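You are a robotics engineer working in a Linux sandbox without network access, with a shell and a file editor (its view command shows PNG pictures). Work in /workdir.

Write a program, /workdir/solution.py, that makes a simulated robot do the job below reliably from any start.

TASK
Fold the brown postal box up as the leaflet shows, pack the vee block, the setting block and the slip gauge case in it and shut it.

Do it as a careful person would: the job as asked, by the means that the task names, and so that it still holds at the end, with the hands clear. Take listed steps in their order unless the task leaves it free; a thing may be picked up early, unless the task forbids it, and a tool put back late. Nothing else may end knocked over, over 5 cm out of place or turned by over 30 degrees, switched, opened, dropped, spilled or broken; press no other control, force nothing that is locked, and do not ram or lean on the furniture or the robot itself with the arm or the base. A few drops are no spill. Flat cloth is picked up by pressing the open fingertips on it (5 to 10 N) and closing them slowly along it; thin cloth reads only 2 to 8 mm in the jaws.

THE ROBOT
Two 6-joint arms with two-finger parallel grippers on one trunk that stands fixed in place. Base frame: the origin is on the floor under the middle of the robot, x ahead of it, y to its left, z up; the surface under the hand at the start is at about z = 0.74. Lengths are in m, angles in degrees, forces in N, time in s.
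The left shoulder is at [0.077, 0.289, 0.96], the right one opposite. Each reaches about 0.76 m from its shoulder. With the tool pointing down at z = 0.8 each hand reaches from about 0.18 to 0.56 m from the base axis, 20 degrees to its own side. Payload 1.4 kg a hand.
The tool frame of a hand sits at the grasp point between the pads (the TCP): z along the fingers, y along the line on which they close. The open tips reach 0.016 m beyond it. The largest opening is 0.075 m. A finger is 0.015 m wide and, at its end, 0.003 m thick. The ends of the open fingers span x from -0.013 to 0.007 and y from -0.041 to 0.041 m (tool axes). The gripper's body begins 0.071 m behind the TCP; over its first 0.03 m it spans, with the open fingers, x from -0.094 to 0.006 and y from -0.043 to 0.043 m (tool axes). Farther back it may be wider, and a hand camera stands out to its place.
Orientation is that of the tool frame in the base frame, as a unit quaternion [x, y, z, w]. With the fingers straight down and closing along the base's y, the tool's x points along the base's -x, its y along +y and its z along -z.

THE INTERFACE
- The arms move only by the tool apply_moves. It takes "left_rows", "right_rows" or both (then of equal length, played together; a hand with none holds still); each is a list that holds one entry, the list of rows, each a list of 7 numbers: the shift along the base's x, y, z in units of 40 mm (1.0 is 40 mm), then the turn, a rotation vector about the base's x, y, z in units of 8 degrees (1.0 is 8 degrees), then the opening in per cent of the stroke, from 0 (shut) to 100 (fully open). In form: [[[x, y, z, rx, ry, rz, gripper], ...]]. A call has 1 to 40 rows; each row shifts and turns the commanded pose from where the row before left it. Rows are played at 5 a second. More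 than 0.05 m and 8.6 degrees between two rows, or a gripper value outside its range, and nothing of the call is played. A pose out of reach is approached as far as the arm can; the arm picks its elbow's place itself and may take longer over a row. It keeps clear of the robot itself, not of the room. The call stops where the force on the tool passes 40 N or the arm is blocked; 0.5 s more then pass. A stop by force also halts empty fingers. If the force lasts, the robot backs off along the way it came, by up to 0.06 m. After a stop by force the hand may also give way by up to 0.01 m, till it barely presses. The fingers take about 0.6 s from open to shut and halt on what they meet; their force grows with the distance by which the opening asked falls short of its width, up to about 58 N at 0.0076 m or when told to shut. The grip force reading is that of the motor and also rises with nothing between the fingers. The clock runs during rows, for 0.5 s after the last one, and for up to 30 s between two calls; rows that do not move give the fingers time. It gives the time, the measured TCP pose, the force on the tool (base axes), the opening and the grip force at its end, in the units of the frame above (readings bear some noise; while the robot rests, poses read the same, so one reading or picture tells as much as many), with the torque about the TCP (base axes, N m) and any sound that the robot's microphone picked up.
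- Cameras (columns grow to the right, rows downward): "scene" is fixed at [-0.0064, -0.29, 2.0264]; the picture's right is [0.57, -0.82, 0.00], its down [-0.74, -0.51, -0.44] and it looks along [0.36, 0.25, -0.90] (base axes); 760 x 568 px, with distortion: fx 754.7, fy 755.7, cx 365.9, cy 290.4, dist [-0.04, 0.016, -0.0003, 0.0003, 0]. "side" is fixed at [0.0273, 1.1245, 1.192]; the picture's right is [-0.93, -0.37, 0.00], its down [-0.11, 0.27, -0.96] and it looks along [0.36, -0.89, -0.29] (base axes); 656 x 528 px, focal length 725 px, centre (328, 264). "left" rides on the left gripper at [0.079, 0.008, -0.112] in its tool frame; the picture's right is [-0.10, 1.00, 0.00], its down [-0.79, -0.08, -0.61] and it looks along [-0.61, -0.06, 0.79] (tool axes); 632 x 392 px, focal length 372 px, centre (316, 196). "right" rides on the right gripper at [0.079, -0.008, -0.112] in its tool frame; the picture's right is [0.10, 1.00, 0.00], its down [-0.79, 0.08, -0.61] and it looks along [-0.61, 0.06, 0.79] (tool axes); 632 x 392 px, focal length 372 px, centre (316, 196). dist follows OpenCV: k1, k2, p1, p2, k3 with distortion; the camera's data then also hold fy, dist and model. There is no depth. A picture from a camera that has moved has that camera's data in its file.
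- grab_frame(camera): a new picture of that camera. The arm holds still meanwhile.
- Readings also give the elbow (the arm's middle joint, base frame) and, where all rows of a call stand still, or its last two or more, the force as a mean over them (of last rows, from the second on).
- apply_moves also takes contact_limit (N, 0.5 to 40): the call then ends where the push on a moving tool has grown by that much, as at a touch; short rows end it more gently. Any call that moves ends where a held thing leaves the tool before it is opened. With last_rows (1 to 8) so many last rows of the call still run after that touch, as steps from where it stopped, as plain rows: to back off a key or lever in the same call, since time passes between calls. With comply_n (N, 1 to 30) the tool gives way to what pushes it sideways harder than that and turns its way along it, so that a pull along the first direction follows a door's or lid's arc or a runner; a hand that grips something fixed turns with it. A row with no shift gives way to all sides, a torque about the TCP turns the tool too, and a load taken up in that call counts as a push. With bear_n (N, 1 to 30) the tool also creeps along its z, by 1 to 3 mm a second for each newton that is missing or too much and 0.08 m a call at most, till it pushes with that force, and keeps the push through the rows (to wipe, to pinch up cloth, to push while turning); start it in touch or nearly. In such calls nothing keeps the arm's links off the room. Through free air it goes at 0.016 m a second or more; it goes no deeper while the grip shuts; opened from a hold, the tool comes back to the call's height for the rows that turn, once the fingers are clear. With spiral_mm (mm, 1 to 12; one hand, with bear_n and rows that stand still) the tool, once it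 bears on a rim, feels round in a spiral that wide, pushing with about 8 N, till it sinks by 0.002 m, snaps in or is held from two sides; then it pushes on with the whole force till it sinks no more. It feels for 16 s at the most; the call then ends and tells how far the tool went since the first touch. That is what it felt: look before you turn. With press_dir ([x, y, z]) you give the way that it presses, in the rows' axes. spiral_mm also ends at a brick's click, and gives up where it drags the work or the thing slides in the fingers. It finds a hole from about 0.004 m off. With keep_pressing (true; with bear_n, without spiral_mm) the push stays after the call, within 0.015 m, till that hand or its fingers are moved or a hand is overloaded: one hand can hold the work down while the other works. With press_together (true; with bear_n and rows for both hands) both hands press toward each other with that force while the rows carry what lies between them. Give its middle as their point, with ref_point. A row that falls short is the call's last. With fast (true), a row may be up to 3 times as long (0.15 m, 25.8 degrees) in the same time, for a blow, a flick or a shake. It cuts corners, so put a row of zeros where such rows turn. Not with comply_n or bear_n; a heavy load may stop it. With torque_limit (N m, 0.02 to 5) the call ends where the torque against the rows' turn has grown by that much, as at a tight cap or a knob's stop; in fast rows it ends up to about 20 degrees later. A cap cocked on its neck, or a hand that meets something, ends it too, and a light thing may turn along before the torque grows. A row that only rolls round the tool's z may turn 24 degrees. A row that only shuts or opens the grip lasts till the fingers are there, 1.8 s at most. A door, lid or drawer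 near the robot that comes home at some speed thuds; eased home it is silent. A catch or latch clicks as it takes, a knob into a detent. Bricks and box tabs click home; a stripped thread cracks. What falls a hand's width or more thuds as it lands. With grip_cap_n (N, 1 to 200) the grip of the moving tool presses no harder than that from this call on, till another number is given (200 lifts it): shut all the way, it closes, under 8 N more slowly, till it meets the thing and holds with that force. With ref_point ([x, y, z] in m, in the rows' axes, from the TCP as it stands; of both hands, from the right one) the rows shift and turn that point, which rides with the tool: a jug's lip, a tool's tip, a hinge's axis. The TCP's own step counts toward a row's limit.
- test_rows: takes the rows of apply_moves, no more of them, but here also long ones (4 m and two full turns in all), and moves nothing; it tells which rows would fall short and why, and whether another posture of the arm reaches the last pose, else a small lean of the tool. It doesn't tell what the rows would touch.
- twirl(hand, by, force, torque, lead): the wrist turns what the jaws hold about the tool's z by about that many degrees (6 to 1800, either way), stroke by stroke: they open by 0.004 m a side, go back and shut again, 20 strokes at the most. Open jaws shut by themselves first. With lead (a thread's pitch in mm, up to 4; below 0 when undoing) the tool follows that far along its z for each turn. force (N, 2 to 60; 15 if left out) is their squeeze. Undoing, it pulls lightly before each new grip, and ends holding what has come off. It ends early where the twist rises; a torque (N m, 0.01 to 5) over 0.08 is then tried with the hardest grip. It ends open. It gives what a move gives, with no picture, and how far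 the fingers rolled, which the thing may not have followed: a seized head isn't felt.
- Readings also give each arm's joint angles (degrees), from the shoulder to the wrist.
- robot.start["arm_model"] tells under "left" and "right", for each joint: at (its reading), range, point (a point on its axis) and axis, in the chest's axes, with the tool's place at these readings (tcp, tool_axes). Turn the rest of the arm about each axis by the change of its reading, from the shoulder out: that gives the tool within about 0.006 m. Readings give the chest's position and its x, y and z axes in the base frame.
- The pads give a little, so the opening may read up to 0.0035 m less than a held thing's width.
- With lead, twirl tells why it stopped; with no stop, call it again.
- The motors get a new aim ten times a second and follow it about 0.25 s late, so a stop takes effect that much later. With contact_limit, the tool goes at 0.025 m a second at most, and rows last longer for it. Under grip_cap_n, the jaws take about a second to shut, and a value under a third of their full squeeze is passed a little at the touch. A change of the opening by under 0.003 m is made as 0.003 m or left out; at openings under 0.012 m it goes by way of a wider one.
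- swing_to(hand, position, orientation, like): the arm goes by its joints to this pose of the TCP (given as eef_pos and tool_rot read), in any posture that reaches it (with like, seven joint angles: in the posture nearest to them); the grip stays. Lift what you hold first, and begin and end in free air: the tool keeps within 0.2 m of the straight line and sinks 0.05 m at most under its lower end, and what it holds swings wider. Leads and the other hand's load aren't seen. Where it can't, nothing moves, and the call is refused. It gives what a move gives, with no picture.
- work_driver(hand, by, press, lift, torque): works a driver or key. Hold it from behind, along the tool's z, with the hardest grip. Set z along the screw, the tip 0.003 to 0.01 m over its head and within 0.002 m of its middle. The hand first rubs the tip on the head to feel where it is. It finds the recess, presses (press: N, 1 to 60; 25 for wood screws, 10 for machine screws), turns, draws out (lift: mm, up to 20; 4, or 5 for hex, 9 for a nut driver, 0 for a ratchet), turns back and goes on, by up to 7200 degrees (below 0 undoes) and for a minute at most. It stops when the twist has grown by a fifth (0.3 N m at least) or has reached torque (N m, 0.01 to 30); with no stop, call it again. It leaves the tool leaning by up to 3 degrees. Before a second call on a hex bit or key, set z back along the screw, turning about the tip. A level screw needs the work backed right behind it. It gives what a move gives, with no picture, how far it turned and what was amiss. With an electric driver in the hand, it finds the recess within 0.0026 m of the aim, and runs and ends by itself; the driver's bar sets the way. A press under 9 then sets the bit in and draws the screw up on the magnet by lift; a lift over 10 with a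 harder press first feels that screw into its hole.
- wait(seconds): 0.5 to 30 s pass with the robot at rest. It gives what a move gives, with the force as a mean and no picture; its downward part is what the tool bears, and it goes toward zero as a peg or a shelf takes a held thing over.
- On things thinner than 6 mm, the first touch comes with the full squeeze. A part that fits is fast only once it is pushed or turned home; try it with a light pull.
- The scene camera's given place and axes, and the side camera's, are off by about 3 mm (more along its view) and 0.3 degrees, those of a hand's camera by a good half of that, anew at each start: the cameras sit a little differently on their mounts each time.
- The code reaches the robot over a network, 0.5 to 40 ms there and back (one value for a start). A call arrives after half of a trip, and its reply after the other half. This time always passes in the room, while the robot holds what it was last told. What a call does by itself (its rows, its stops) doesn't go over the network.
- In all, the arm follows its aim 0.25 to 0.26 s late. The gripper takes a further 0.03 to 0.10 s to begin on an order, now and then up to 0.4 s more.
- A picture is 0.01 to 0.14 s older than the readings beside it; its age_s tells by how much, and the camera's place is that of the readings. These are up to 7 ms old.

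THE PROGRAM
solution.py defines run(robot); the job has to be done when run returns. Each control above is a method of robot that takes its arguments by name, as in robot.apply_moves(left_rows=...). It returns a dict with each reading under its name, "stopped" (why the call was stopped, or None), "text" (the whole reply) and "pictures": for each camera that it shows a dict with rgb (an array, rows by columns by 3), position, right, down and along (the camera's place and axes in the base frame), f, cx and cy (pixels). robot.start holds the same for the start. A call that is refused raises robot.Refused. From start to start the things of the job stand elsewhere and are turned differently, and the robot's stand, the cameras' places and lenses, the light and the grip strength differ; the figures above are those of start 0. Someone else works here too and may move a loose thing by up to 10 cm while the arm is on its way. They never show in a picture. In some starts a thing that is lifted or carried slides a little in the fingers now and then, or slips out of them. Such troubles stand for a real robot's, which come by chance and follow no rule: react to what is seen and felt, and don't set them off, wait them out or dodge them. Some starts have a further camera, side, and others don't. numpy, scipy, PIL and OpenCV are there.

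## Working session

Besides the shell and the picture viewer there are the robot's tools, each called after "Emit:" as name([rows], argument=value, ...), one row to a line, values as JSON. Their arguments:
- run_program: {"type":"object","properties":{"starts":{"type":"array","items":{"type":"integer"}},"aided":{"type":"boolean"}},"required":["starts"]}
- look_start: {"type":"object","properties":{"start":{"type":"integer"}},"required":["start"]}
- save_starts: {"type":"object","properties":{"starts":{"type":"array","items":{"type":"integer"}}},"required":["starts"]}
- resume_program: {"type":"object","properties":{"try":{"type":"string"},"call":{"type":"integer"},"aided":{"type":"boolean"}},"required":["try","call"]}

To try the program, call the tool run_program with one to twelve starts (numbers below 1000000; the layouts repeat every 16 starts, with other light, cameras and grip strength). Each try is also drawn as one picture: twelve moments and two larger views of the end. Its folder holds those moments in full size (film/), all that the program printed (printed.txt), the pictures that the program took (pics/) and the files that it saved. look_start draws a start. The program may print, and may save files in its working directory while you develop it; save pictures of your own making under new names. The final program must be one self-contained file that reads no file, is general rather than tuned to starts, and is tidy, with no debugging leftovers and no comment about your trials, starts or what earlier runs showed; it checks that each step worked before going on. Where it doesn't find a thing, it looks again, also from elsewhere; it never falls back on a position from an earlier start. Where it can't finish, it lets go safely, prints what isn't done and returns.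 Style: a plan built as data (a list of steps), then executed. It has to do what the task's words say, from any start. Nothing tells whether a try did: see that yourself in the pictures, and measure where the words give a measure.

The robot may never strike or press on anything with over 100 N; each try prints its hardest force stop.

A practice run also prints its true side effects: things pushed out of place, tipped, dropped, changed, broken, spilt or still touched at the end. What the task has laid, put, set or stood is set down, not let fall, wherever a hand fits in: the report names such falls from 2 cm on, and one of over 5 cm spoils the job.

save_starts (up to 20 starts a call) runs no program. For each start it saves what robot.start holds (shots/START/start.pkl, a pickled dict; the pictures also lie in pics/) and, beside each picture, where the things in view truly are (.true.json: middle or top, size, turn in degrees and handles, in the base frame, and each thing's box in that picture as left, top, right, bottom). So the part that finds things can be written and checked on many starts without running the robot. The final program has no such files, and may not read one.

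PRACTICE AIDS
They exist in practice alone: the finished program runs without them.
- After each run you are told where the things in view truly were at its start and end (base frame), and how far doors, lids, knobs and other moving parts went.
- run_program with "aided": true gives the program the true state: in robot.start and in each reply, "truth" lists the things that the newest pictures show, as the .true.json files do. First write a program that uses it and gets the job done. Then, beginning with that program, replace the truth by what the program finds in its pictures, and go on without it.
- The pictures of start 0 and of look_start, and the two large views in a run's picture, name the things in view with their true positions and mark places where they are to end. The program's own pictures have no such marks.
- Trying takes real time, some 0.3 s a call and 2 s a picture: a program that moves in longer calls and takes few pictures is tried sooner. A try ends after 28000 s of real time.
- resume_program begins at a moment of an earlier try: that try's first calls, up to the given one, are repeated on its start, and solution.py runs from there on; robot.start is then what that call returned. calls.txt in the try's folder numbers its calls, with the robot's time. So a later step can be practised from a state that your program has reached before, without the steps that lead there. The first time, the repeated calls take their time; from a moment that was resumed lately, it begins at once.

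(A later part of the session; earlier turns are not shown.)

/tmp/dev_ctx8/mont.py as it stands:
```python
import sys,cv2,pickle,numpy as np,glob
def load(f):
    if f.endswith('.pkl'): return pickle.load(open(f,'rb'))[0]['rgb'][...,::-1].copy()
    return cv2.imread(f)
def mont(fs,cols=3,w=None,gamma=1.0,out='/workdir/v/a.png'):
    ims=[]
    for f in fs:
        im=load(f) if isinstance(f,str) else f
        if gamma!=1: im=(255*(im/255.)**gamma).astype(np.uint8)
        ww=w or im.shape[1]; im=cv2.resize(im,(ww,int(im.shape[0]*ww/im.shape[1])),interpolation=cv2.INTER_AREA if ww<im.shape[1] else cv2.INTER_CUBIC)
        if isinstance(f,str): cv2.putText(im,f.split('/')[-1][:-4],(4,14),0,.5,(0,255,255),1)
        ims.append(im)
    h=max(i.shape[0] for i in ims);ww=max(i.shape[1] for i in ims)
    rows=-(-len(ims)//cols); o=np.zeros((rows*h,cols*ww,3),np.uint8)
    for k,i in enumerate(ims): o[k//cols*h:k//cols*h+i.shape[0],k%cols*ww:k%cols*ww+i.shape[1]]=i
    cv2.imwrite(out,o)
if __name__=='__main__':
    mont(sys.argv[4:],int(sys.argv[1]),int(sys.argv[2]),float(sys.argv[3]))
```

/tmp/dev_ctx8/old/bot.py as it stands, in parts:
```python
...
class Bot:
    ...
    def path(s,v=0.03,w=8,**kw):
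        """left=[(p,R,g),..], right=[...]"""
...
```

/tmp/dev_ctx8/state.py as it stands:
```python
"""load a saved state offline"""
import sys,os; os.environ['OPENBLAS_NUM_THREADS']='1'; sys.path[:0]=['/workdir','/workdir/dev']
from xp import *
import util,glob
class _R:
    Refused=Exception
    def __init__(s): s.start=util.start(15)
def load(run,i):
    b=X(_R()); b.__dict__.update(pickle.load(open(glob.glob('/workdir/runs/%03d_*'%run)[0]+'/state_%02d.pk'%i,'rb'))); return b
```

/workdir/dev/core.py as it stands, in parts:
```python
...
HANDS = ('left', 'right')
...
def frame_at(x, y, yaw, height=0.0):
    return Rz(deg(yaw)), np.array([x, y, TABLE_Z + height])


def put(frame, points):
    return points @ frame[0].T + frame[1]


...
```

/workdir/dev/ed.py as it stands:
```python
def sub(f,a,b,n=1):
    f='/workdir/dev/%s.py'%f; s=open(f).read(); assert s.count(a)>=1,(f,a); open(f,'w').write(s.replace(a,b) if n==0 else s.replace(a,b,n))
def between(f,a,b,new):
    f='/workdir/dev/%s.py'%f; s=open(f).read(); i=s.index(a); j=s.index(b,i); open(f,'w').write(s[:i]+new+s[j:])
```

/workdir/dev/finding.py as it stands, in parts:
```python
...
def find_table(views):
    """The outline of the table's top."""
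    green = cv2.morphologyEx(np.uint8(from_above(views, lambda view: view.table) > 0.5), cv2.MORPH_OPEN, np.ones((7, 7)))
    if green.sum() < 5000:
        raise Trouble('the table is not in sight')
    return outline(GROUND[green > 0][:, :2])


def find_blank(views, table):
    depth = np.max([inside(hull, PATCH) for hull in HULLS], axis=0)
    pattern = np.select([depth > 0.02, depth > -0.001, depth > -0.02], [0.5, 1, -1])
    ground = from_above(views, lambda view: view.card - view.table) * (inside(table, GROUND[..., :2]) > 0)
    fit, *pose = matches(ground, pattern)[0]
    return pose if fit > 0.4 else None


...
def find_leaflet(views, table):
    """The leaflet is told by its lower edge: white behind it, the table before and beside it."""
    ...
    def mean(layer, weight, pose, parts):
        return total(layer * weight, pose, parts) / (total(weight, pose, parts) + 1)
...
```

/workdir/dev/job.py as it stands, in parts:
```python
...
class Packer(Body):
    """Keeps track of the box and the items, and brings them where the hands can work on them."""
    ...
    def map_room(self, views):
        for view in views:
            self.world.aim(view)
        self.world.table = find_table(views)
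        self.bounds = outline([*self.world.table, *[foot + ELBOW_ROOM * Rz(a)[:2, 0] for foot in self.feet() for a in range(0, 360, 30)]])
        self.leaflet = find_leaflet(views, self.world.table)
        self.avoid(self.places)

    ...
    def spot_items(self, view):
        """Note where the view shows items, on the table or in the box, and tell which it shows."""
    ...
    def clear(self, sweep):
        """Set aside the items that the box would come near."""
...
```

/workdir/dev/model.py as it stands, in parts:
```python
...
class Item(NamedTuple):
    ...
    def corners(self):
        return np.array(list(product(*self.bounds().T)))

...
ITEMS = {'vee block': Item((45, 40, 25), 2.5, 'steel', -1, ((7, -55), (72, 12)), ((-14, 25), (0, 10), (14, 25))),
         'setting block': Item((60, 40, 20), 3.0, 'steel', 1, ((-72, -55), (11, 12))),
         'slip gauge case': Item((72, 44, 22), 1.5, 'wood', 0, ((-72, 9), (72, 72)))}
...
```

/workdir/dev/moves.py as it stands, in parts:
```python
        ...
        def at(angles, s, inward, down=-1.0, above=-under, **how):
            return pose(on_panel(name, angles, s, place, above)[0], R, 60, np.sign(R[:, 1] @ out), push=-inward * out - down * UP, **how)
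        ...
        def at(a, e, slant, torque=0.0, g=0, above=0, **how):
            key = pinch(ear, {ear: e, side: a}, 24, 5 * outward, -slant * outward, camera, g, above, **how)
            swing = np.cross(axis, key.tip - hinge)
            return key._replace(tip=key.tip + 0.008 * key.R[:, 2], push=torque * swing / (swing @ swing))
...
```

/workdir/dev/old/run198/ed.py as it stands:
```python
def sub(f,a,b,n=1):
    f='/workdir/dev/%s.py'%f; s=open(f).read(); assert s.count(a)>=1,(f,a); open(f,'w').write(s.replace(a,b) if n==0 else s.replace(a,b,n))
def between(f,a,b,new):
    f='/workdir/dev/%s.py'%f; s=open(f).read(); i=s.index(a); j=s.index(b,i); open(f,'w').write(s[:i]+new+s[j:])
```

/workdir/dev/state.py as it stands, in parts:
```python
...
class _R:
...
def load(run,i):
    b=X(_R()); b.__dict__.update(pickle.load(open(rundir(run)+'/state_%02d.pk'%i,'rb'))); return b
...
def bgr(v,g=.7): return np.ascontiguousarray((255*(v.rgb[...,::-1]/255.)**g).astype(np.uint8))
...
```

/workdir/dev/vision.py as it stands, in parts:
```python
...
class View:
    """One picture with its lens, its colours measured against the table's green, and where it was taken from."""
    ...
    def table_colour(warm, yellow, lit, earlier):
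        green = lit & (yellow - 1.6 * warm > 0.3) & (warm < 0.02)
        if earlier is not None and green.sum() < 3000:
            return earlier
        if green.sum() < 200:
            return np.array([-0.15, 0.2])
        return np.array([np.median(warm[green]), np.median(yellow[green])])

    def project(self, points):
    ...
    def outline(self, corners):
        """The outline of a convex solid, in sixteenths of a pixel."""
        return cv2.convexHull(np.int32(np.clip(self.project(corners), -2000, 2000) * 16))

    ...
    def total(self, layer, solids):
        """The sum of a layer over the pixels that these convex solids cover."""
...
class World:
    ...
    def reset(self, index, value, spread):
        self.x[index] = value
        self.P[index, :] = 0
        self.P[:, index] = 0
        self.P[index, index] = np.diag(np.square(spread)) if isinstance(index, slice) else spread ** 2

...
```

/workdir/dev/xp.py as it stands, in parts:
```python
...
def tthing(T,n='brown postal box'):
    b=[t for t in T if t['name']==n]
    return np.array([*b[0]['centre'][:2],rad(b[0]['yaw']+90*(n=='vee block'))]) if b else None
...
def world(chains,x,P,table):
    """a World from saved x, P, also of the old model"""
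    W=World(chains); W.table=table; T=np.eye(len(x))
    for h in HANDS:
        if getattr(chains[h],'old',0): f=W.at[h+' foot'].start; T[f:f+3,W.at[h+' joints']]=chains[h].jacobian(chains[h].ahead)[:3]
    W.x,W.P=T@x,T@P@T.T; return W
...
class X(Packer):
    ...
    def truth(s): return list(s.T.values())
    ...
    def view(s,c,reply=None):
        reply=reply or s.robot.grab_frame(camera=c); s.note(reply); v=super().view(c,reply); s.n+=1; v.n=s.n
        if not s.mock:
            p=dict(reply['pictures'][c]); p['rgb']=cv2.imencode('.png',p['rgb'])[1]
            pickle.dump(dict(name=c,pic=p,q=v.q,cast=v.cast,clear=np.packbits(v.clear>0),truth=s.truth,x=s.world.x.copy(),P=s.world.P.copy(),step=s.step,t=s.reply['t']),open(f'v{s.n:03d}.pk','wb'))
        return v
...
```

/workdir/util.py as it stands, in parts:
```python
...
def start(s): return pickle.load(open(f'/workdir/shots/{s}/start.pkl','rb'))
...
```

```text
truly, at the end (base frame, m): brown postal box middle [0.399, 0.07, 0.741], turned -12.0 degrees; vee block middle [0.428, 0.037, 0.755], turned 78.0 degrees; brown postal box inside top [0.399, 0.072, 0.743], turned -12.0 degrees; setting block middle [0.363, 0.051, 0.753], turned 168.0 degrees; slip gauge case middle [0.407, 0.105, 0.754], turned -12.0 degrees; brown postal box left back ear middle [0.356, 0.15, 0.759], turned to 89.4 degrees (shut 90.0, open 0.0); brown postal box back wall middle [0.414, 0.141, 0.761], turned to 87.0 degrees (shut 90.0, open 0.0); brown postal box left lid wing middle [0.327, 0.092, 0.762], turned to 97.7 degrees (shut 90.0, open 0.0); brown postal box left side middle [0.32, 0.088, 0.761], turned to 91.8 degrees (shut 90.0, open 0.0); brown postal box wall top middle [0.384, 0.003, 0.779], turned to 92.1 degrees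 (shut 90.0, open 0.0); brown postal box right back ear middle [0.472, 0.124, 0.76], turned to 89.3 degrees (shut 90.0, open 0.0); brown postal box lid middle [0.4, 0.077, 0.776], turned to 95.8 degrees (shut 90.0, open 0.0); brown postal box front wall middle [0.383, 0.0, 0.761], turned to 89.2 degrees (shut 90.0, open 0.0); brown postal box left front ear middle [0.328, 0.016, 0.76], turned to 89.5 degrees (shut 90.0, open 0.0); brown postal box inner wall middle [0.385, 0.007, 0.76], turned to 86.8 degrees (shut 90.0, open 0.0); brown postal box lid flap middle [0.386, 0.012, 0.758], turned to 83.5 degrees (shut 90.0, open 0.0)
truly, parts that move: brown postal box left side turns from 90 (shut) to 0 (open) degrees: 0 at the start, 0 to 149.5 on the way, 91.8 at the end; brown postal box front wall turns from 90 (shut) to 0 (open) degrees: -0 at the start, -0 to 90.7 on the way, 89.2 at the end; brown postal box left front ear turns from 90 (shut) to 0 (open) degrees: 0 at the start, -35.5 to 93 on the way, 89.5 at the end; brown postal box wall top turns from 90 (shut) to 0 (open) degrees: 0 at the start, 0 to 98 on the way, 92.1 at the end; brown postal box inner wall turns from 90 (shut) to 0 (open) degrees: 0 at the start, 0 to 113.1 on the way, 86.8 at the end; brown postal box back wall turns from 90 (shut) to 0 (open) degrees: -0 at the start, -0.1 to 90.7 on the way, 87 at the end; brown postal box left back ear turns from 90 (shut) to 0 (open) degrees: 0 at the start, -31.4 to 89.4 on the way, 89.4 at the end; brown postal box right front ear turns from 90 (shut) to 0 (open) degrees: 0 at the start, -28.8 to 93.1 on the way, 89.5 at the end

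start 48189: the program ran to its end; ended at 1139 s after 506 calls; force stops 0; side effects: none; picture: runs/198_start48189/film.png
truly, at the start (base frame, m): brown postal box middle [0.387, 0.067, 0.741], turned -58.0 degrees; vee block middle [0.435, -0.087, 0.752], turned -70.0 degrees; brown postal box inside top [0.389, 0.067, 0.743], turned -58.0 degrees; setting block middle [0.521, -0.191, 0.75], turned 27.0 degrees; slip gauge case middle [0.309, -0.175, 0.751], turned -102.0 degrees; brown postal box left side middle [0.334, 0.152, 0.741], turned to 0.0 degrees (shut 90.0, open 0.0); brown postal box left front ear middle [0.257, 0.103, 0.741], turned to 0.0 degrees (shut 90.0, open 0.0); brown postal box front wall middle [0.31, 0.019, 0.741], turned to -0.0 degrees (shut 90.0, open 0.0); brown postal box wall top middle [0.291, 0.007, 0.741], turned to 0.0 degrees (shut 90.0, open 0.0); brown postal box inner wall middle [0.273, -0.005, 0.741], turned to 0.0 degrees (shut 90.0, open 0.0); brown postal box right front ear middle [0.363, -0.067, 0.741], turned to 0.0 degrees (shut 90.0, open 0.0); brown postal box left back ear middle [0.411, 0.199, 0.741], turned to 0.0 degrees (shut 90.0, open 0.0); brown postal box back wall middle [0.465, 0.114, 0.741], turned to -0.0 degrees (shut 90.0, open 0.0); brown postal box right side middle [0.441, -0.019, 0.741], turned to 0.0 degrees (shut 90.0, open 0.0); brown postal box right back ear middle [0.517, 0.029, 0.741], turned to 0.0 degrees (shut 90.0, open 0.0); brown postal box left lid wing middle [0.491, 0.238, 0.741], turned to 0.0 degrees (shut 90.0, open 0.0)
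truly, at the end (base frame, m): brown postal box middle [0.401, 0.074, 0.741], turned -13.0 degrees; vee block middle [0.434, 0.038, 0.755], turned -103.0 degrees; brown postal box inside top [0.401, 0.076, 0.743], turned -13.0 degrees; setting block middle [0.366, 0.052, 0.753], turned -13.0 degrees; slip gauge case middle [0.405, 0.115, 0.754], turned -12.0 degrees; brown postal box left back ear middle [0.359, 0.154, 0.759], turned to 89.4 degrees (shut 90.0, open 0.0); brown postal box back wall middle [0.417, 0.145, 0.761], turned to 87.0 degrees (shut 90.0, open 0.0); brown postal box left lid wing middle [0.328, 0.096, 0.762], turned to 95.9 degrees (shut 90.0, open 0.0); brown postal box left side middle [0.322, 0.092, 0.761], turned to 92.0 degrees (shut 90.0, open 0.0); brown postal box right back ear middle [0.474, 0.128, 0.76], turned to 89.3 degrees (shut 90.0, open 0.0); brown postal box wall top middle [0.386, 0.007, 0.779], turned to 89.6 degrees (shut 90.0, open 0.0); brown postal box lid middle [0.403, 0.081, 0.776], turned to 95.9 degrees (shut 90.0, open 0.0); brown postal box front wall middle [0.385, 0.004, 0.761], turned to 89.2 degrees (shut 90.0, open 0.0); brown postal box left front ear middle [0.33, 0.02, 0.759], turned to 89.5 degrees (shut 90.0, open 0.0); brown postal box inner wall middle [0.387, 0.011, 0.761], turned to 89.3 degrees (shut 90.0, open 0.0); brown postal box lid flap middle [0.388, 0.016, 0.758], turned to 83.5 degrees (shut 90.0, open 0.0)
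truly, parts that move: brown postal box left side turns from 90 (shut) to 0 (open) degrees: 0 at the start, 0 to 148.4 on the way, 92 at the end; brown postal box left front ear turns from 90 (shut) to 0 (open) degrees: 0 at the start, -39.2 to 90 on the way, 89.5 at the end; brown postal box front wall turns from 90 (shut) to 0 (open) degrees: -0 at the start, -0 to 90.7 on the way, 89.2 at the end; brown postal box wall top turns from 90 (shut) to 0 (open) degrees: 0 at the start, 0 to 97.7 on the way, 89.6 at the end; brown postal box inner wall turns from 90 (shut) to 0 (open) degrees: 0 at the start, 0 to 112.3 on the way, 89.3 at the end; brown postal box right front ear turns from 90 (shut) to 0 (open) degrees: 0 at the start, -34.1 to 90 on the way, 89.5 at the end; brown postal box left back ear turns from 90 (shut) to 0 (open) degrees: 0 at the start, -33.2 to 89.4 on the way, 89.4 at the end; brown postal box back wall turns from 90 (shut) to 0 (open) degrees: -0 at the start, -0.2 to 90.7 on the way, 87 at the end
```

```bash
cd /workdir
ls runs/198_start48067/pics | grep png | tr '\n' ' '; python3 dev/mont.py 3 420 1 $(ls runs/198_start48067/pics/*.png | head -7 | grep -v side); sed -n 1,100p dev/vision.py; sed -n 1,62p dev/finding.py; grep -n "def view" -A16 dev/motion.py | cut -d- -f2-
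```

```text
000_left.png 000_right.png 000_scene.png 000_side.png 006_scene.png 007_left.png 008_right.png 009_scene.png 010_left.png 011_right.png 012_scene.png 013_left.png 014_right.png from model import *


class View:
    """One picture with its lens, its colours measured against the table's green, and where it was taken from."""

    def __init__(self, name, picture, q=None, cast=None):
        self.name, self.q = name, q
        self.rgb = picture['rgb']
        self.R = orthonormal(np.array([picture['right'], picture['down'], picture['along']]).T)
        self.t = np.array(picture['position'], float)
        self.given = (self.R, self.t)
        self.f = np.array([picture['f'], picture.get('fy', picture['f'])])
        self.c = np.array([picture['cx'], picture['cy']])
        self.dist = np.array(picture['dist'], float) if picture.get('dist') is not None else np.zeros(5)
        self.size = np.array(self.rgb.shape[1::-1])
        sharp = cv2.GaussianBlur(self.rgb.astype(np.float32), (0, 0), 0.7) + 4
        soft = cv2.GaussianBlur(self.rgb.astype(np.float32), (0, 0), 1.1) + 4
        self.red = sharp[..., 0]
        self.light = np.log(sharp.mean(-1))
        warm, yellow = np.log(soft[..., 0] / soft[..., 1]), np.log(soft[..., 1] / soft[..., 2])
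        self.cast = self.table_colour(warm, yellow, soft[..., 1] > 35, cast)
        self.warm, self.yellow = warm - self.cast[0], yellow - self.cast[1]
        self.card = ramp(self.warm, 0.22, 0.3) * ramp(self.warm, 0.58, 0.52) * ramp(self.yellow, -0.02, 0.04)
        self.table = ramp(self.warm, 0.13, 0.07) * ramp(self.yellow, -0.14, -0.09)
        self.colours = {'steel': (ramp(self.warm - 0.25 * np.maximum(self.yellow, 0), 0.08, 0.12)
                                  * ramp(self.warm - 0.035 * ramp(self.yellow, 0.08, 0.02), 0.31, 0.27)),
                        'wood': ramp(self.warm, 0.27, 0.31) * ramp(self.warm - 0.75 * self.yellow, 0.325, 0.37)}
        self.clear = np.ones(self.warm.shape, np.float32)

    @staticmethod
    def table_colour(warm, yellow, lit, earlier):
        green = lit & (yellow - 1.6 * warm > 0.3) & (warm < 0.02)
        if earlier is not None and green.sum() < 3000:
            return earlier
        if green.sum() < 200:
            return np.array([-0.15, 0.2])
        return np.array([np.median(warm[green]), np.median(yellow[green])])

    def project(self, points):
        d = (np.asarray(points) - self.t) @ self.R
        depth = np.maximum(d[..., 2], 1e-3)
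        x, y = d[..., 0] / depth, d[..., 1] / depth
        k1, k2, p1, p2, k3 = self.dist
        r2 = np.minimum(x * x + y * y, 1.5)
        k = 1 + r2 * (k1 + r2 * (k2 + r2 * k3))
        return np.stack([x * k + 2 * p1 * x * y + p2 * (r2 + 2 * x * x),
                         y * k + p1 * (r2 + 2 * y * y) + 2 * p2 * x * y], -1) * self.f + self.c

    def rays(self, pixels):
        lens = np.array([[self.f[0], 0, self.c[0]], [0, self.f[1], self.c[1]], [0, 0, 1]])
        xy = cv2.undistortPoints(np.array(pixels, float).reshape(-1, 1, 2), lens, self.dist)[:, 0]
        return np.c_[xy, np.ones(len(xy))] @ self.R.T

    def beyond(self, points, height=0.0):
        """The places on the table that are seen in line with these points."""
        rays = points - self.t
        return (self.t + rays * (TABLE_Z + height - self.t[2]) / np.minimum(rays[:, 2:], -0.002))[:, :2]

    def on_table(self, pixels, height=0.0):
        return self.beyond(self.t + self.rays(pixels), height)

    def outline(self, corners):
        """The outline of a convex solid, in sixteenths of a pixel."""
        return cv2.convexHull(np.int32(np.clip(self.project(corners), -2000, 2000) * 16))

    def hide(self, corners):
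        """Take what lies behind a convex solid as unseen."""
        ahead = corners[(corners - self.t) @ self.R[:, 2] > 0.04]
        if len(ahead):
            cv2.fillConvexPoly(self.clear, self.outline(ahead), 0, shift=4)

    def total(self, layer, solids):
        """The sum of a layer over the pixels that these convex solids cover."""
        outlines = [self.outline(corners) for corners in solids]
        low, high = (np.clip(end(np.vstack(outlines)[:, 0], 0) // 16 + more, 0, self.size) for end, more in ((np.min, 0), (np.max, 2)))
        cover = np.zeros((high - low)[::-1] + 1, np.uint8)
        for outline in outlines:
            cv2.fillConvexPoly(cover, np.int32(outline - 16 * low), 1, shift=4)
        return float((layer[low[1]:high[1], low[0]:high[0]] * cover[:-1, :-1]).sum())

    def holds(self, pixels, margin=2):
        return ((pixels >= margin) & (pixels <= self.size - 1 - margin)).all(-1)

    @staticmethod
    def sample(image, pixels):
        return map_coordinates(image, [pixels[..., 1], pixels[..., 0]], order=1, mode='nearest')


# The outline of a finger as its camera sees it, in mm: tool x, distance out from its pad, tool z.
FINGER = np.array([[5.5, 22.6, -48.5], [5.5, 19.7, -41.5], [5.5, 16, -32.5], [5.5, 11.7, -22.5], [5.5, 6.9, -9.5],
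                   [5.5, 5.1, 1.5], [5.5, 2.7, 14.5], [5.5, 0, 14.5], [-5.3, 0, 14.5], [-10.7, 0, 8.5],
                   [-17.8, 0, 0.5], [-25.5, 0, -11.5], [-33.6, 0, -23.5]]) / 1000

SLACK = rad([0.1, 0.1, 0.12, 0.25, 0.25, 0.4])
PLAY = np.repeat([0.0004, 0.0015], 3)


class World:
    """What is known of the arms' errors, the cameras' errors and the box, with its uncertainty."""
from shape import *

CELL = 0.004
GROUND = np.stack(np.meshgrid(np.arange(0, 1.1, CELL), np.arange(-0.7, 0.8, CELL), [TABLE_Z]), -1)[:, :, 0]
PATCH = np.stack(np.meshgrid(*[np.arange(-78, 79) * CELL] * 2), -1)


def from_above(views, layer):
    """What the views show of a layer on the table's plane, as a map; zero where nothing is seen."""
    total, weight = 0, 0.01
    for view in views:
        pixels = view.project(GROUND).astype(np.float32)
        seen = cv2.remap(view.clear, pixels, None, cv2.INTER_LINEAR) * ((GROUND - view.t) @ view.R[:, 2] > 0.05)
        seen *= (np.linalg.norm(GROUND - view.t, axis=-1) < 0.7) if view.name in HANDS else 8
        total = total + seen * cv2.remap(layer(view).astype(np.float32), pixels, None, cv2.INTER_LINEAR)
        weight = weight + seen
    return total / weight


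def matches(ground, pattern):
    """For each turn, how well and at which (x, y, yaw) a pattern over PATCH best fits a map; the best first."""
    found = []
    for yaw in range(-180, 180, 4):
        turn = cv2.getRotationMatrix2D((len(PATCH) // 2,) * 2, -yaw, 1)
        fit = cv2.filter2D(ground, -1, cv2.warpAffine(pattern.astype(np.float32), turn, pattern.shape),
                           borderType=cv2.BORDER_CONSTANT)
        found.append((fit.max() / np.abs(pattern).sum(), *GROUND.reshape(-1, 3)[fit.argmax(), :2], rad(yaw)))
    return np.array(sorted(found, reverse=True))


def outline(points):
    return cv2.approxPolyDP(cv2.convexHull(np.float32(points)), CELL, True)[:, 0].astype(float)


def find_table(views):
    """The outline of the table's top."""
    green = cv2.morphologyEx(np.uint8(from_above(views, lambda view: view.table) > 0.5), cv2.MORPH_OPEN, np.ones((7, 7)))
    if green.sum() < 5000:
        raise Trouble('the table is not in sight')
    return outline(GROUND[green > 0][:, :2])


def find_blank(views, table):
    depth = np.max([inside(hull, PATCH) for hull in HULLS], axis=0)
    pattern = np.select([depth > 0.02, depth > -0.001, depth > -0.02], [0.5, 1, -1])
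    ground = from_above(views, lambda view: view.card - view.table) * (inside(table, GROUND[..., :2]) > 0)
    fit, *pose = matches(ground, pattern)[0]
    return pose if fit > 0.4 else None


def leaflet_block(x, y, yaw):
    return Rz(deg(yaw)) @ Rx(LEAFLET_LEAN), np.array([x, y, TABLE_Z]), LEAFLET


def find_leaflet(views, table):
    """The leaflet is told by its lower edge: white behind it, the table before and beside it."""
    def paper(view):
        lighter = view.light - np.average(view.light, weights=view.table + 1e-9)
        return ramp(lighter, -0.3, 0.4) * ramp(view.warm, 0.09, 0.13) * ramp(view.warm, 0.3, 0.25) - view.table

    along, behind = np.abs(PATCH[..., 0]) - LEAFLET[1, 0], PATCH[..., 1]
    pattern = np.select([np.abs(behind) > 0.022, (along < 0) & (behind > 0), along < 0.03], [0, 1, -1])
97:    def view(self, camera, reply=None):
        reply, arm = reply or self.robot.grab_frame(camera=camera), self.arms.get(camera)
        view = View(camera, reply['pictures'][camera], arm and arm.q, self.casts.get(camera))
        self.casts[camera] = view.cast
        self.world.aim(view)
        view.hide(block_corners(np.eye(3), 0, CHEST))
        for hand in HANDS:
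            for solid in arm_solids(self.balls(hand), 0.002 if hand == camera else 0.012):
                view.hide(solid)
        return view

    def feet(self):
        return [self.arms[hand].chain.foot[:2] for hand in HANDS]

    def key_at(self, hand, q):
        p, R = self.world.arm(hand, q)[:2]
        return Key(p + TIP * R[:, 2], R, self.arms[hand].grip)
```

View /workdir/v/a.png

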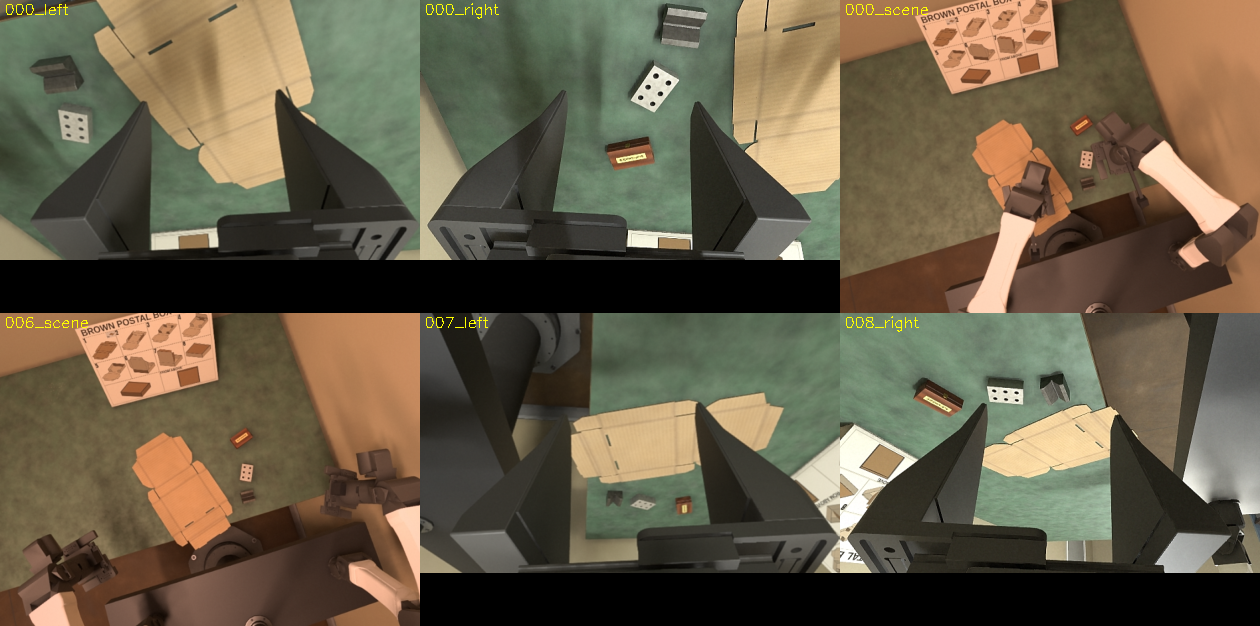

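Emit:
save_starts(starts=[48067,70000,70001,70002,70003,70004,70005,70006,70007,70008,70009,70010,70011,70012,70013,70014,70015,70016,70017,70018])

```text
shots/48067: start.pkl, pics/000_scene.true.json, pics/000_right.true.json, pics/000_left.true.json, pics/000_side.true.json
shots/70000: start.pkl, pics/000_scene.true.json, pics/000_right.true.json, pics/000_left.true.json, pics/000_side.true.json
shots/70001: start.pkl, pics/000_scene.true.json, pics/000_right.true.json, pics/000_left.true.json, pics/000_side.true.json
shots/70002: start.pkl, pics/000_scene.true.json, pics/000_right.true.json, pics/000_left.true.json, pics/000_side.true.json
shots/70003: start.pkl, pics/000_scene.true.json, pics/000_right.true.json, pics/000_left.true.json, pics/000_side.true.json
shots/70004: start.pkl, pics/000_scene.true.json, pics/000_right.true.json, pics/000_left.true.json, pics/000_side.true.json
shots/70005: start.pkl, pics/000_scene.true.json, pics/000_right.true.json, pics/000_left.true.json, pics/000_side.true.json
shots/70006: start.pkl, pics/000_scene.true.json, pics/000_right.true.json, pics/000_left.true.json, pics/000_side.true.json
shots/70007: start.pkl, pics/000_scene.true.json, pics/000_right.true.json, pics/000_left.true.json, pics/000_side.true.json
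shots/70008: start.pkl, pics/000_scene.true.json, pics/000_right.true.json, pics/000_left.true.json, pics/000_side.true.json
shots/70009: start.pkl, pics/000_scene.true.json, pics/000_right.true.json, pics/000_left.true.json, pics/000_side.true.json
shots/70010: start.pkl, pics/000_scene.true.json, pics/000_right.true.json, pics/000_left.true.json, pics/000_side.true.json
shots/70011: start.pkl, pics/000_scene.true.json, pics/000_right.true.json, pics/000_left.true.json, pics/000_side.true.json
shots/70012: start.pkl, pics/000_scene.true.json, pics/000_right.true.json, pics/000_left.true.json, pics/000_side.true.json
shots/70013: start.pkl, pics/000_scene.true.json, pics/000_right.true.json, pics/000_left.true.json, pics/000_side.true.json
shots/70014: start.pkl, pics/000_scene.true.json, pics/000_right.true.json, pics/000_left.true.json, pics/000_side.true.json
shots/70015: start.pkl, pics/000_scene.true.json, pics/000_right.true.json, pics/000_left.true.json, pics/000_side.true.json
shots/70016: start.pkl, pics/000_scene.true.json, pics/000_right.true.json, pics/000_left.true.json, pics/000_side.true.json
shots/70017: start.pkl, pics/000_scene.true.json, pics/000_right.true.json, pics/000_left.true.json, pics/000_side.true.json
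shots/70018: start.pkl, pics/000_scene.true.json, pics/000_right.true.json, pics/000_left.true.json, pics/000_side.true.json
```

```bash
cd /workdir && ls shots | wc -l && cat dev/evitems.py dev/evcol.py util.py | cut -c1-220 | head -90
```

```text
56
import sys; sys.path.insert(0,'/workdir/dev')
from state import *
cv2.setNumThreads(1)
def one(a):
    run,n=a; v,W,d=ld(run,n); I=insp(run,insps(run)[0]); o=[]
    if n<12: return o
    for solid in [block_corners(*I['leaflet'])]*bool(I['leaflet']): v.hide(solid)
    T={k:tthing(d['truth'],k) for k in ITEMS}; names=[k for k in ITEMS ]
    F=found(v,W,I)
    for k in names:
        if T[k] is None: continue
        c=put(frame_at(*T[k]),ITEMS[k].corners()); area=cv2.contourArea(v.outline(c))/256+1
        vis=v.total(v.clear,[c])/area if ((c-v.t)@v.R[:,2]>.05).all() else 0
        e=math.dist(F[k][1][:2]-W.x[:2]+tthing(d['truth'])[:2],T[k][:2]) if k in F else -1
        y=deg(wrap((F[k][1][2]-T[k][2])*2*np.pi/ITEMS[k].period()))*ITEMS[k].period()/2/np.pi if k in F else 0
        o.append((run,n,v.name,k,vis,math.dist(c[0],v.t),e,y,F[k][0] if k in F else 0))
    return o
if __name__=='__main__':
    from multiprocessing import get_context
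    runs=eval(sys.argv[1])
    def views(r):
        skip={k for n in insps(r) for k in insp(r,n)['views'][1:]}
        return [n for n in (int(f[-6:-3]) for f in sorted(glob.glob(rundir(r)+'/v*.pk'))) if n not in skip]
    with get_context('fork').Pool(2) as p: R=sum(p.map(one,[(r,n) for r in runs for n in views(r)],4),[])
    for r in runs:
        for cam in (1,0):
            for k in ITEMS:
                S=[x for x in R if x[0]==r and (x[2]=='scene')==cam and x[3]==k]; V=[x for x in S if x[4]>.9 and (cam or x[5]<.45)]
                miss=[x[1] for x in V if x[6]<0]; wrong=['%d:%.2f'%(x[1],x[8]) for x in S if x[6]>.012]; yaw=[x[1] for x in V if abs(x[7])>10 and x[6]<.025]
                if miss or wrong or yaw: print(r,['hand','scene'][cam],k,len(V),'miss',len(miss),miss[:5],'wrong',len(wrong),wrong[:5],'yaw',len(yaw),yaw[:4],"fit %.2f"%min([x[8] for x in V if x[6]>0]+[1]))
"""collect item views -> /tmp/itemviews.pk and colour samples"""
import sys; sys.path.insert(0,'/workdir/dev')
from state import *
cv2.setNumThreads(1)
def mask(v,P,grow=0):
    m=np.zeros(v.warm.shape,np.uint8); cv2.fillConvexPoly(m,np.int32(v.outline(P)),1,shift=4)
    return (cv2.erode(m,np.ones((grow,grow))) if grow else m)>0
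def one(a):
    run,n=a; v,W,d=ld(run,n); o=[]; rng=np.random.default_rng(n)
    for k in ITEMS:
        T=tthing(d['truth'],k)
        if T is None or [t for t in d['truth'] if t['name']==k][0]['centre'][2]>.758: continue
        h=CARD*(math.dist(T[:2],W.x[:2])<.07); F=frame_at(*T,h); P=put(F,ITEMS[k].corners())
        if not ((P-v.t)@v.R[:,2]>.05).all() or v.total(v.clear,[P])<.8*(cv2.contourArea(v.outline(P))/256+1) or math.dist(v.t[:2],T[:2])>max(.3,1.3*(v.t[2]-TABLE_Z)): continue
        top=mask(v,put(F,ITEMS[k].corners()[1::2]*[.6,.6,1])); ring=mask(v,put(F,ITEMS[k].corners()*[1.9,1.9,1]))&(v.clear>0)
        for j in ITEMS:
            if tthing(d['truth'],j) is not None and math.dist(tthing(d['truth'],j)[:2],T[:2])<.15: ring&=~mask(v,put(frame_at(*tthing(d['truth'],j),h),ITEMS[j].corners()*[1.35,1.35,1.2]))
        def pick(m): A=np.c_[v.warm[m],v.yellow[m]]; return A[rng.integers(len(A),size=60)] if len(A) else np.zeros((0,2))
        o.append((run,n,k,T,h,math.dist(v.t,F[1]),pick(top),pick(ring)))
    return o
if __name__=='__main__':
    from multiprocessing import get_context
    def views(r):
        skip={k for n in insps(r) for k in insp(r,n)['views']}
        return [n for n in (int(f[-6:-3]) for f in sorted(glob.glob(rundir(r)+'/v*.pk'))) if n not in skip and n>=12]
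    runs=[tuple(map(int,re.findall(r'\d+',f))) for f in sorted(glob.glob('/workdir/runs/*/log.txt'))]; runs=list({r[1]:r for r in runs if r[0] in (143,148,159,160,163,170)}.values()); print(len(runs))
    with get_context('fork').Pool(2) as p: R=sum(p.map(one,[(r,n) for r in runs for n in views(r)],8),[])
    pickle.dump(R,open('/tmp/itemviews.pk','wb')); print(len(R))
import json, pickle, numpy as np, cv2
def project(cam,P):
    P=np.asarray(P,float); d=P-np.asarray(cam['position'])
    x=d@np.asarray(cam['right']); y=d@np.asarray(cam['down']); z=d@np.asarray(cam['along'])
    x=x/z; y=y/z
    if 'dist' in cam and cam['dist'] is not None:
        k1,k2,p1,p2,k3=cam['dist']; r2=x*x+y*y; k=1+k1*r2+k2*r2*r2+k3*r2**3
        x,y=x*k+2*p1*x*y+p2*(r2+2*x*x), y*k+p1*(r2+2*y*y)+2*p2*x*y
    return np.stack([cam['f']*x+cam['cx'],cam.get('fy',cam['f'])*y+cam['cy']],-1)
def truth(s):
    T={}
    for c in ['scene','left','right','side']:
        for t in json.load(open(f'/workdir/shots/{s}/pics/000_{c}.true.json'))['things']:
            T[t['name']]=t
    return T
def start(s): return pickle.load(open(f'/workdir/shots/{s}/start.pkl','rb'))
def rect(cam,c,yaw,ur,vr,res,z):
    a=np.radians(yaw); u=np.arange(ur[0],ur[1],res); v=np.arange(vr[1],vr[0],-res)
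    U,V=np.meshgrid(u,v)
    P=np.stack([c[0]+U*np.cos(a)-V*np.sin(a),c[1]+U*np.sin(a)+V*np.cos(a),U*0+z],-1)
    p=project(cam,P).astype(np.float32)
    return cv2.remap(cam['rgb'],p[...,0],p[...,1],cv2.INTER_CUBIC)
```

```bash
cd /workdir && cat > dev/casts.py <<'E'
import glob,cv2,numpy as np,re,pickle
D={}
for f in glob.glob('/workdir/shots/*/pics/000_scene.png')+glob.glob('/workdir/runs/*/pics/000_scene.png'):
    s=int(re.findall(r'(\d+)/pics',f)[0]); D.setdefault(s,f)
def wy(f):
    soft=cv2.GaussianBlur(cv2.imread(f)[...,::-1].astype(np.float32),(0,0),1.1)+4
    return np.log(soft[...,0]/soft[...,1]),np.log(soft[...,1]/soft[...,2]),soft[...,1]>35
def old(w,y,lit):
    g=lit&(y-1.6*w>.3)&(w<.02)
    return np.array([np.median(w[g]),np.median(y[g])]) if g.sum()>=200 else np.array([-.15,.2]), g.mean()
def new(w,y,lit):
    gr=np.where(lit,y-1.6*w,-9); top=np.percentile(gr,97); g=gr>top-.15
    return np.array([np.median(w[g]),np.median(y[g])]), top
if __name__=='__main__':
    print(len(D))
    for c in ('scene','left','right','side'):
        R=[]
        for s,f in D.items():
            f=f.replace('scene',c)
            if not glob.glob(f): continue
            a=wy(f); o,fr=old(*a); n,top=new(*a); R.append([s,*o,fr,*n,top])
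        R=np.array(R); np.set_printoptions(precision=2,suppress=True,linewidth=150)
        print(c,'pct of new warm,yellow,top\n',np.percentile(R[:,4:],[0,5,50,95,100],axis=0).T)
        d=np.abs(R[:,1:3]-R[:,4:6]).max(1); e=np.abs(R[:,4:6]-np.median(R[:,4:6],0)).max(1)
        if c!='side': print(R[(d>.04)|(e>.16)])
E
python3 dev/casts.py
```

```text
155
scene pct of new warm,yellow,top
 [[-0.21 -0.2  -0.14 -0.08  0.13]
 [ 0.09  0.13  0.2   0.27  0.35]
 [ 0.2   0.42  0.48  0.54  0.58]]
[[48067.      -0.15     0.2      0.       0.13     0.35     0.2 ]]
left pct of new warm,yellow,top
 [[-0.25 -0.19 -0.14 -0.08  0.  ]
 [ 0.11  0.15  0.21  0.28  0.32]
 [ 0.38  0.43  0.51  0.57  0.62]]
[]
right pct of new warm,yellow,top
 [[-0.24 -0.2  -0.15 -0.08 -0.01]
 [ 0.11  0.15  0.22  0.28  0.33]
 [ 0.31  0.42  0.51  0.57  0.64]]
[]
side pct of new warm,yellow,top
 [[-0.23 -0.19 -0.14 -0.08 -0.06]
 [ 0.1   0.16  0.22  0.28  0.32]
 [ 0.36  0.43  0.49  0.55  0.64]]
```

```bash
cd /workdir/dev && python3 - <<'E'
from ed import *
sub('vision',"""        green = lit & (yellow - 1.6 * warm > 0.3) & (warm < 0.02)
        if earlier is not None and green.sum() < 3000:
            return earlier
        if green.sum() < 200:
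            return np.array([-0.15, 0.2])
        return np.array([np.median(warm[green]), np.median(yellow[green])])
""",'''        """The table is the greenest large thing in a camera's first picture, and keeps about that colour."""
        def colour(where):
            return np.array([np.median(warm[where]), np.median(yellow[where])])
        greenness = yellow - 1.6 * warm - 9 * ~lit
        if earlier is None:
            earlier = colour(greenness > np.percentile(greenness, 97) - 0.15)
        green = (greenness > earlier[1] - 1.6 * earlier[0] - 0.13) & (warm < earlier[0] + 0.16)
        return colour(green) if green.sum() > 3000 else earlier
''')
E
cat > /tmp/c.py <<'E'
import sys; sys.path.insert(0,'/workdir/dev')
from state import *
import casts
np.set_printoptions(precision=3)
worst=[]
for r in sorted(glob.glob('/workdir/runs/198_*'))[::2]+sorted(glob.glob('/workdir/runs/195_*'))[::4]:
    for c in ('scene','left','right'):
        e=None; o=None; d=[]
        for f in sorted(glob.glob(r+'/pics/*_%s.png'%c))[1:][::1 if c!='scene' else 6]:
            a=casts.wy(f); e=View.table_colour(*a,e); n,fr=casts.old(*a); o=n if o is None or fr*a[0].size>=3000 else o; d.append(np.abs(e-o).max())
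        worst.append(max(d))
print(np.array(worst))
import json
ims=[]
for r,n in (('198_start48067','006'),):
    f='/workdir/runs/%s/pics/%s_scene'%(r,n); p=json.load(open(f+'.json')); p['rgb']=cv2.imread(f+'.png')[...,::-1].copy(); v=View('scene',p); print(v.cast)
    ims+=[np.uint8(255*np.dstack([v.colours['steel'],v.table,v.card])),np.uint8(255*np.dstack([v.colours['steel'],0*v.table,v.colours['wood']]))]
    T=find_table([v]); print(find_blank([v],T), find_leaflet([v],T)[1])
mont(ims,2,600)
E
python3 /tmp/c.py
```

```text
[0.003 0.009 0.001 0.    0.008 0.015 0.278 0.    0.    0.    0.001 0.005 0.003 0.009 0.041 0.    0.003 0.005 0.    0.002 0.004 0.    0.001 0.008 0.    0.001 0.02 ]
[0.128 0.349]
[np.float64(0.4), np.float64(0.10000000000000075), np.float64(-1.2566370614359172)] [0.82  0.072 0.74 ]
```

View /workdir/v/a.png

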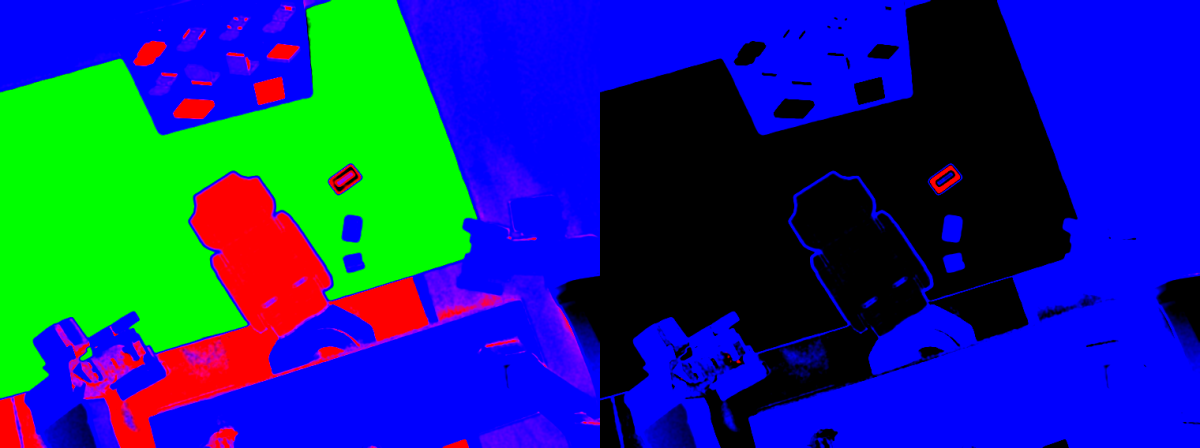

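Emit:
save_starts(starts=[310000,310001,310002,310003,310004,310005,310006,310007,310008,310009,310010,310011,310012,310013,310014,310015,310016,310017,310018,310019])

```text
shots/310000: start.pkl, pics/000_scene.true.json, pics/000_right.true.json, pics/000_left.true.json, pics/000_side.true.json
shots/310001: start.pkl, pics/000_scene.true.json, pics/000_right.true.json, pics/000_left.true.json, pics/000_side.true.json
shots/310002: start.pkl, pics/000_scene.true.json, pics/000_right.true.json, pics/000_left.true.json, pics/000_side.true.json
shots/310003: start.pkl, pics/000_scene.true.json, pics/000_right.true.json, pics/000_left.true.json, pics/000_side.true.json
shots/310004: start.pkl, pics/000_scene.true.json, pics/000_right.true.json, pics/000_left.true.json, pics/000_side.true.json
shots/310005: start.pkl, pics/000_scene.true.json, pics/000_right.true.json, pics/000_left.true.json, pics/000_side.true.json
shots/310006: start.pkl, pics/000_scene.true.json, pics/000_right.true.json, pics/000_left.true.json, pics/000_side.true.json
shots/310007: start.pkl, pics/000_scene.true.json, pics/000_right.true.json, pics/000_left.true.json, pics/000_side.true.json
shots/310008: start.pkl, pics/000_scene.true.json, pics/000_right.true.json, pics/000_left.true.json, pics/000_side.true.json
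shots/310009: start.pkl, pics/000_scene.true.json, pics/000_right.true.json, pics/000_left.true.json, pics/000_side.true.json
shots/310010: start.pkl, pics/000_scene.true.json, pics/000_right.true.json, pics/000_left.true.json, pics/000_side.true.json
shots/310011: start.pkl, pics/000_scene.true.json, pics/000_right.true.json, pics/000_left.true.json, pics/000_side.true.json
shots/310012: start.pkl, pics/000_scene.true.json, pics/000_right.true.json, pics/000_left.true.json, pics/000_side.true.json
shots/310013: start.pkl, pics/000_scene.true.json, pics/000_right.true.json, pics/000_left.true.json, pics/000_side.true.json
shots/310014: start.pkl, pics/000_scene.true.json, pics/000_right.true.json, pics/000_left.true.json, pics/000_side.true.json
shots/310015: start.pkl, pics/000_scene.true.json, pics/000_right.true.json, pics/000_left.true.json, pics/000_side.true.json
shots/310016: start.pkl, pics/000_scene.true.json, pics/000_right.true.json, pics/000_left.true.json, pics/000_side.true.json
shots/310017: start.pkl, pics/000_scene.true.json, pics/000_right.true.json, pics/000_left.true.json, pics/000_side.true.json
shots/310018: start.pkl, pics/000_scene.true.json, pics/000_right.true.json, pics/000_left.true.json, pics/000_side.true.json
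shots/310019: start.pkl, pics/000_scene.true.json, pics/000_right.true.json, pics/000_left.true.json, pics/000_side.true.json
```

Emit:
save_starts(starts=[820004,820005,820006,820007,820008,820009,820010,820011,820012,820013,820014,820015,820016,820017,820018,820019,820020,820021,820022,820023])

```text
shots/820004: start.pkl, pics/000_scene.true.json, pics/000_right.true.json, pics/000_left.true.json, pics/000_side.true.json
shots/820005: start.pkl, pics/000_scene.true.json, pics/000_right.true.json, pics/000_left.true.json, pics/000_side.true.json
shots/820006: start.pkl, pics/000_scene.true.json, pics/000_right.true.json, pics/000_left.true.json, pics/000_side.true.json
shots/820007: start.pkl, pics/000_scene.true.json, pics/000_right.true.json, pics/000_left.true.json, pics/000_side.true.json
shots/820008: start.pkl, pics/000_scene.true.json, pics/000_right.true.json, pics/000_left.true.json, pics/000_side.true.json
shots/820009: start.pkl, pics/000_scene.true.json, pics/000_right.true.json, pics/000_left.true.json, pics/000_side.true.json
shots/820010: start.pkl, pics/000_scene.true.json, pics/000_right.true.json, pics/000_left.true.json, pics/000_side.true.json
shots/820011: start.pkl, pics/000_scene.true.json, pics/000_right.true.json, pics/000_left.true.json, pics/000_side.true.json
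shots/820012: start.pkl, pics/000_scene.true.json, pics/000_right.true.json, pics/000_left.true.json, pics/000_side.true.json
shots/820013: start.pkl, pics/000_scene.true.json, pics/000_right.true.json, pics/000_left.true.json, pics/000_side.true.json
shots/820014: start.pkl, pics/000_scene.true.json, pics/000_right.true.json, pics/000_left.true.json, pics/000_side.true.json
shots/820015: start.pkl, pics/000_scene.true.json, pics/000_right.true.json, pics/000_left.true.json, pics/000_side.true.json
shots/820016: start.pkl, pics/000_scene.true.json, pics/000_right.true.json, pics/000_left.true.json, pics/000_side.true.json
shots/820017: start.pkl, pics/000_scene.true.json, pics/000_right.true.json, pics/000_left.true.json, pics/000_side.true.json
shots/820018: start.pkl, pics/000_scene.true.json, pics/000_right.true.json, pics/000_left.true.json, pics/000_side.true.json
shots/820019: start.pkl, pics/000_scene.true.json, pics/000_right.true.json, pics/000_left.true.json, pics/000_side.true.json
shots/820020: start.pkl, pics/000_scene.true.json, pics/000_right.true.json, pics/000_left.true.json, pics/000_side.true.json
shots/820021: start.pkl, pics/000_scene.true.json, pics/000_right.true.json, pics/000_left.true.json, pics/000_side.true.json
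shots/820022: start.pkl, pics/000_scene.true.json, pics/000_right.true.json, pics/000_left.true.json, pics/000_side.true.json
shots/820023: start.pkl, pics/000_scene.true.json, pics/000_right.true.json, pics/000_left.true.json, pics/000_side.true.json
```

```bash
cd /workdir && cat > dev/evstart.py <<'E'
import sys; sys.path.insert(0,'/workdir/dev')
from state import *
from state import _R
cv2.setNumThreads(1)
def one(s):
    r=_R(); r.start=util.start(s); b=Packer(r); T=list(util.truth(s).values()); o=[]; st=[]
    V=[b.view(c,r.start) for c in ('scene',*HANDS)]
    for v in V:
        m=(v.table>.9)&(v.clear>0); st+=[*v.cast,np.exp(np.median(v.light[m])),np.std(v.warm[m])]
    try: b.map_room(V[:1])
    except Trouble as e: return s,[str(e)],st
    p=find_blank(V,b.world.table); t=tthing(T)
    if p is None or math.dist(p[:2],t[:2])>.025: o.append('blank')
    b.world.reset(b.world.at['box'],t,[.008,.008,.05]); v=V[0]
    vis={k:v.total(v.clear,[c])/(cv2.contourArea(v.outline(c))/256+1) for k in ITEMS if tthing(T,k) is not None for c in [put(frame_at(*tthing(T,k)),ITEMS[k].corners()*1.3)]}
    seen=b.spot_items(v)
    for k in vis:
        if k in seen and math.dist(b.places[k][:2],tthing(T,k)[:2])>.03: o.append('wrong %s vis %.1f'%(k,vis[k]))
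        if k not in seen and vis[k]>.95: o.append('miss '+k)
    if not b.leaflet: o.append('no leaflet')
    return s,o,st
if __name__=='__main__':
    from multiprocessing import get_context
    S=[s for s in sorted(map(int,os.listdir('/workdir/shots'))) if s>40000]
    with get_context('fork').Pool(2) as p: R=p.map(one,S)
    print(len(R),[(s,o) for s,o,_ in R if o]); A=np.array([r[2] for r in R]); np.set_printoptions(precision=2)
    for f in (np.min,np.median,np.max): print(f(A,0))
    print([S[i] for i in A.argmin(0)],[S[i] for i in A.argmax(0)])
E
time timeout 500 python3 dev/evstart.py
```

```text
60 [(70000, ['wrong vee block vis 0.0']), (310013, ['miss vee block', 'wrong setting block vis 0.5', 'miss slip gauge case']), (820010, ['miss setting block'])]
[-0.27  0.09 71.23  0.02 -0.25  0.13 75.25  0.02 -0.21  0.11 72.49  0.02]
[-0.13  0.21 91.63  0.02 -0.14  0.21 97.1   0.02 -0.14  0.22 99.53  0.02]
[  0.13   0.35 120.05   0.02  -0.05   0.3  125.46   0.02  -0.06   0.3  134.35   0.03]
[310007, 70016, 310012, 820013, 310019, 310019, 820011, 820015, 820021, 70016, 310009, 820010] [48067, 48067, 820021, 820017, 70012, 310012, 70003, 820008, 820008, 70008, 310010, 820005]
real	0m47.756s
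user	1m31.205s
sys	0m0.988s
```

```bash
cd /workdir && cat > /tmp/c.py <<'E'
import sys; sys.path.insert(0,'/workdir/dev')
from state import *
from state import _R
ims=[]
for s in (310013,820010):
    r=_R(); r.start=util.start(s); b=Packer(r); T=list(util.truth(s).values()); v=b.view('scene',r.start); b.map_room([v])
    p=v.project([[*tthing(T,k)[:2],.75] for k in ITEMS]); c=p.mean(0)
    a=bgr(v); cv2.polylines(a,[np.int32(v.project(np.insert(b.world.table,2,.74,1)))],1,(0,255,255)); m=np.uint8(255*np.dstack([v.colours['steel'],v.table,v.colours['wood']])*(.5+.5*v.clear[...,None]))
    for im in (a,m): ims.append(cv2.getRectSubPix(im,(200,200),tuple(c)))
mont(ims,4,300)
E
python3 /tmp/c.py
```

```text
(no output)
```

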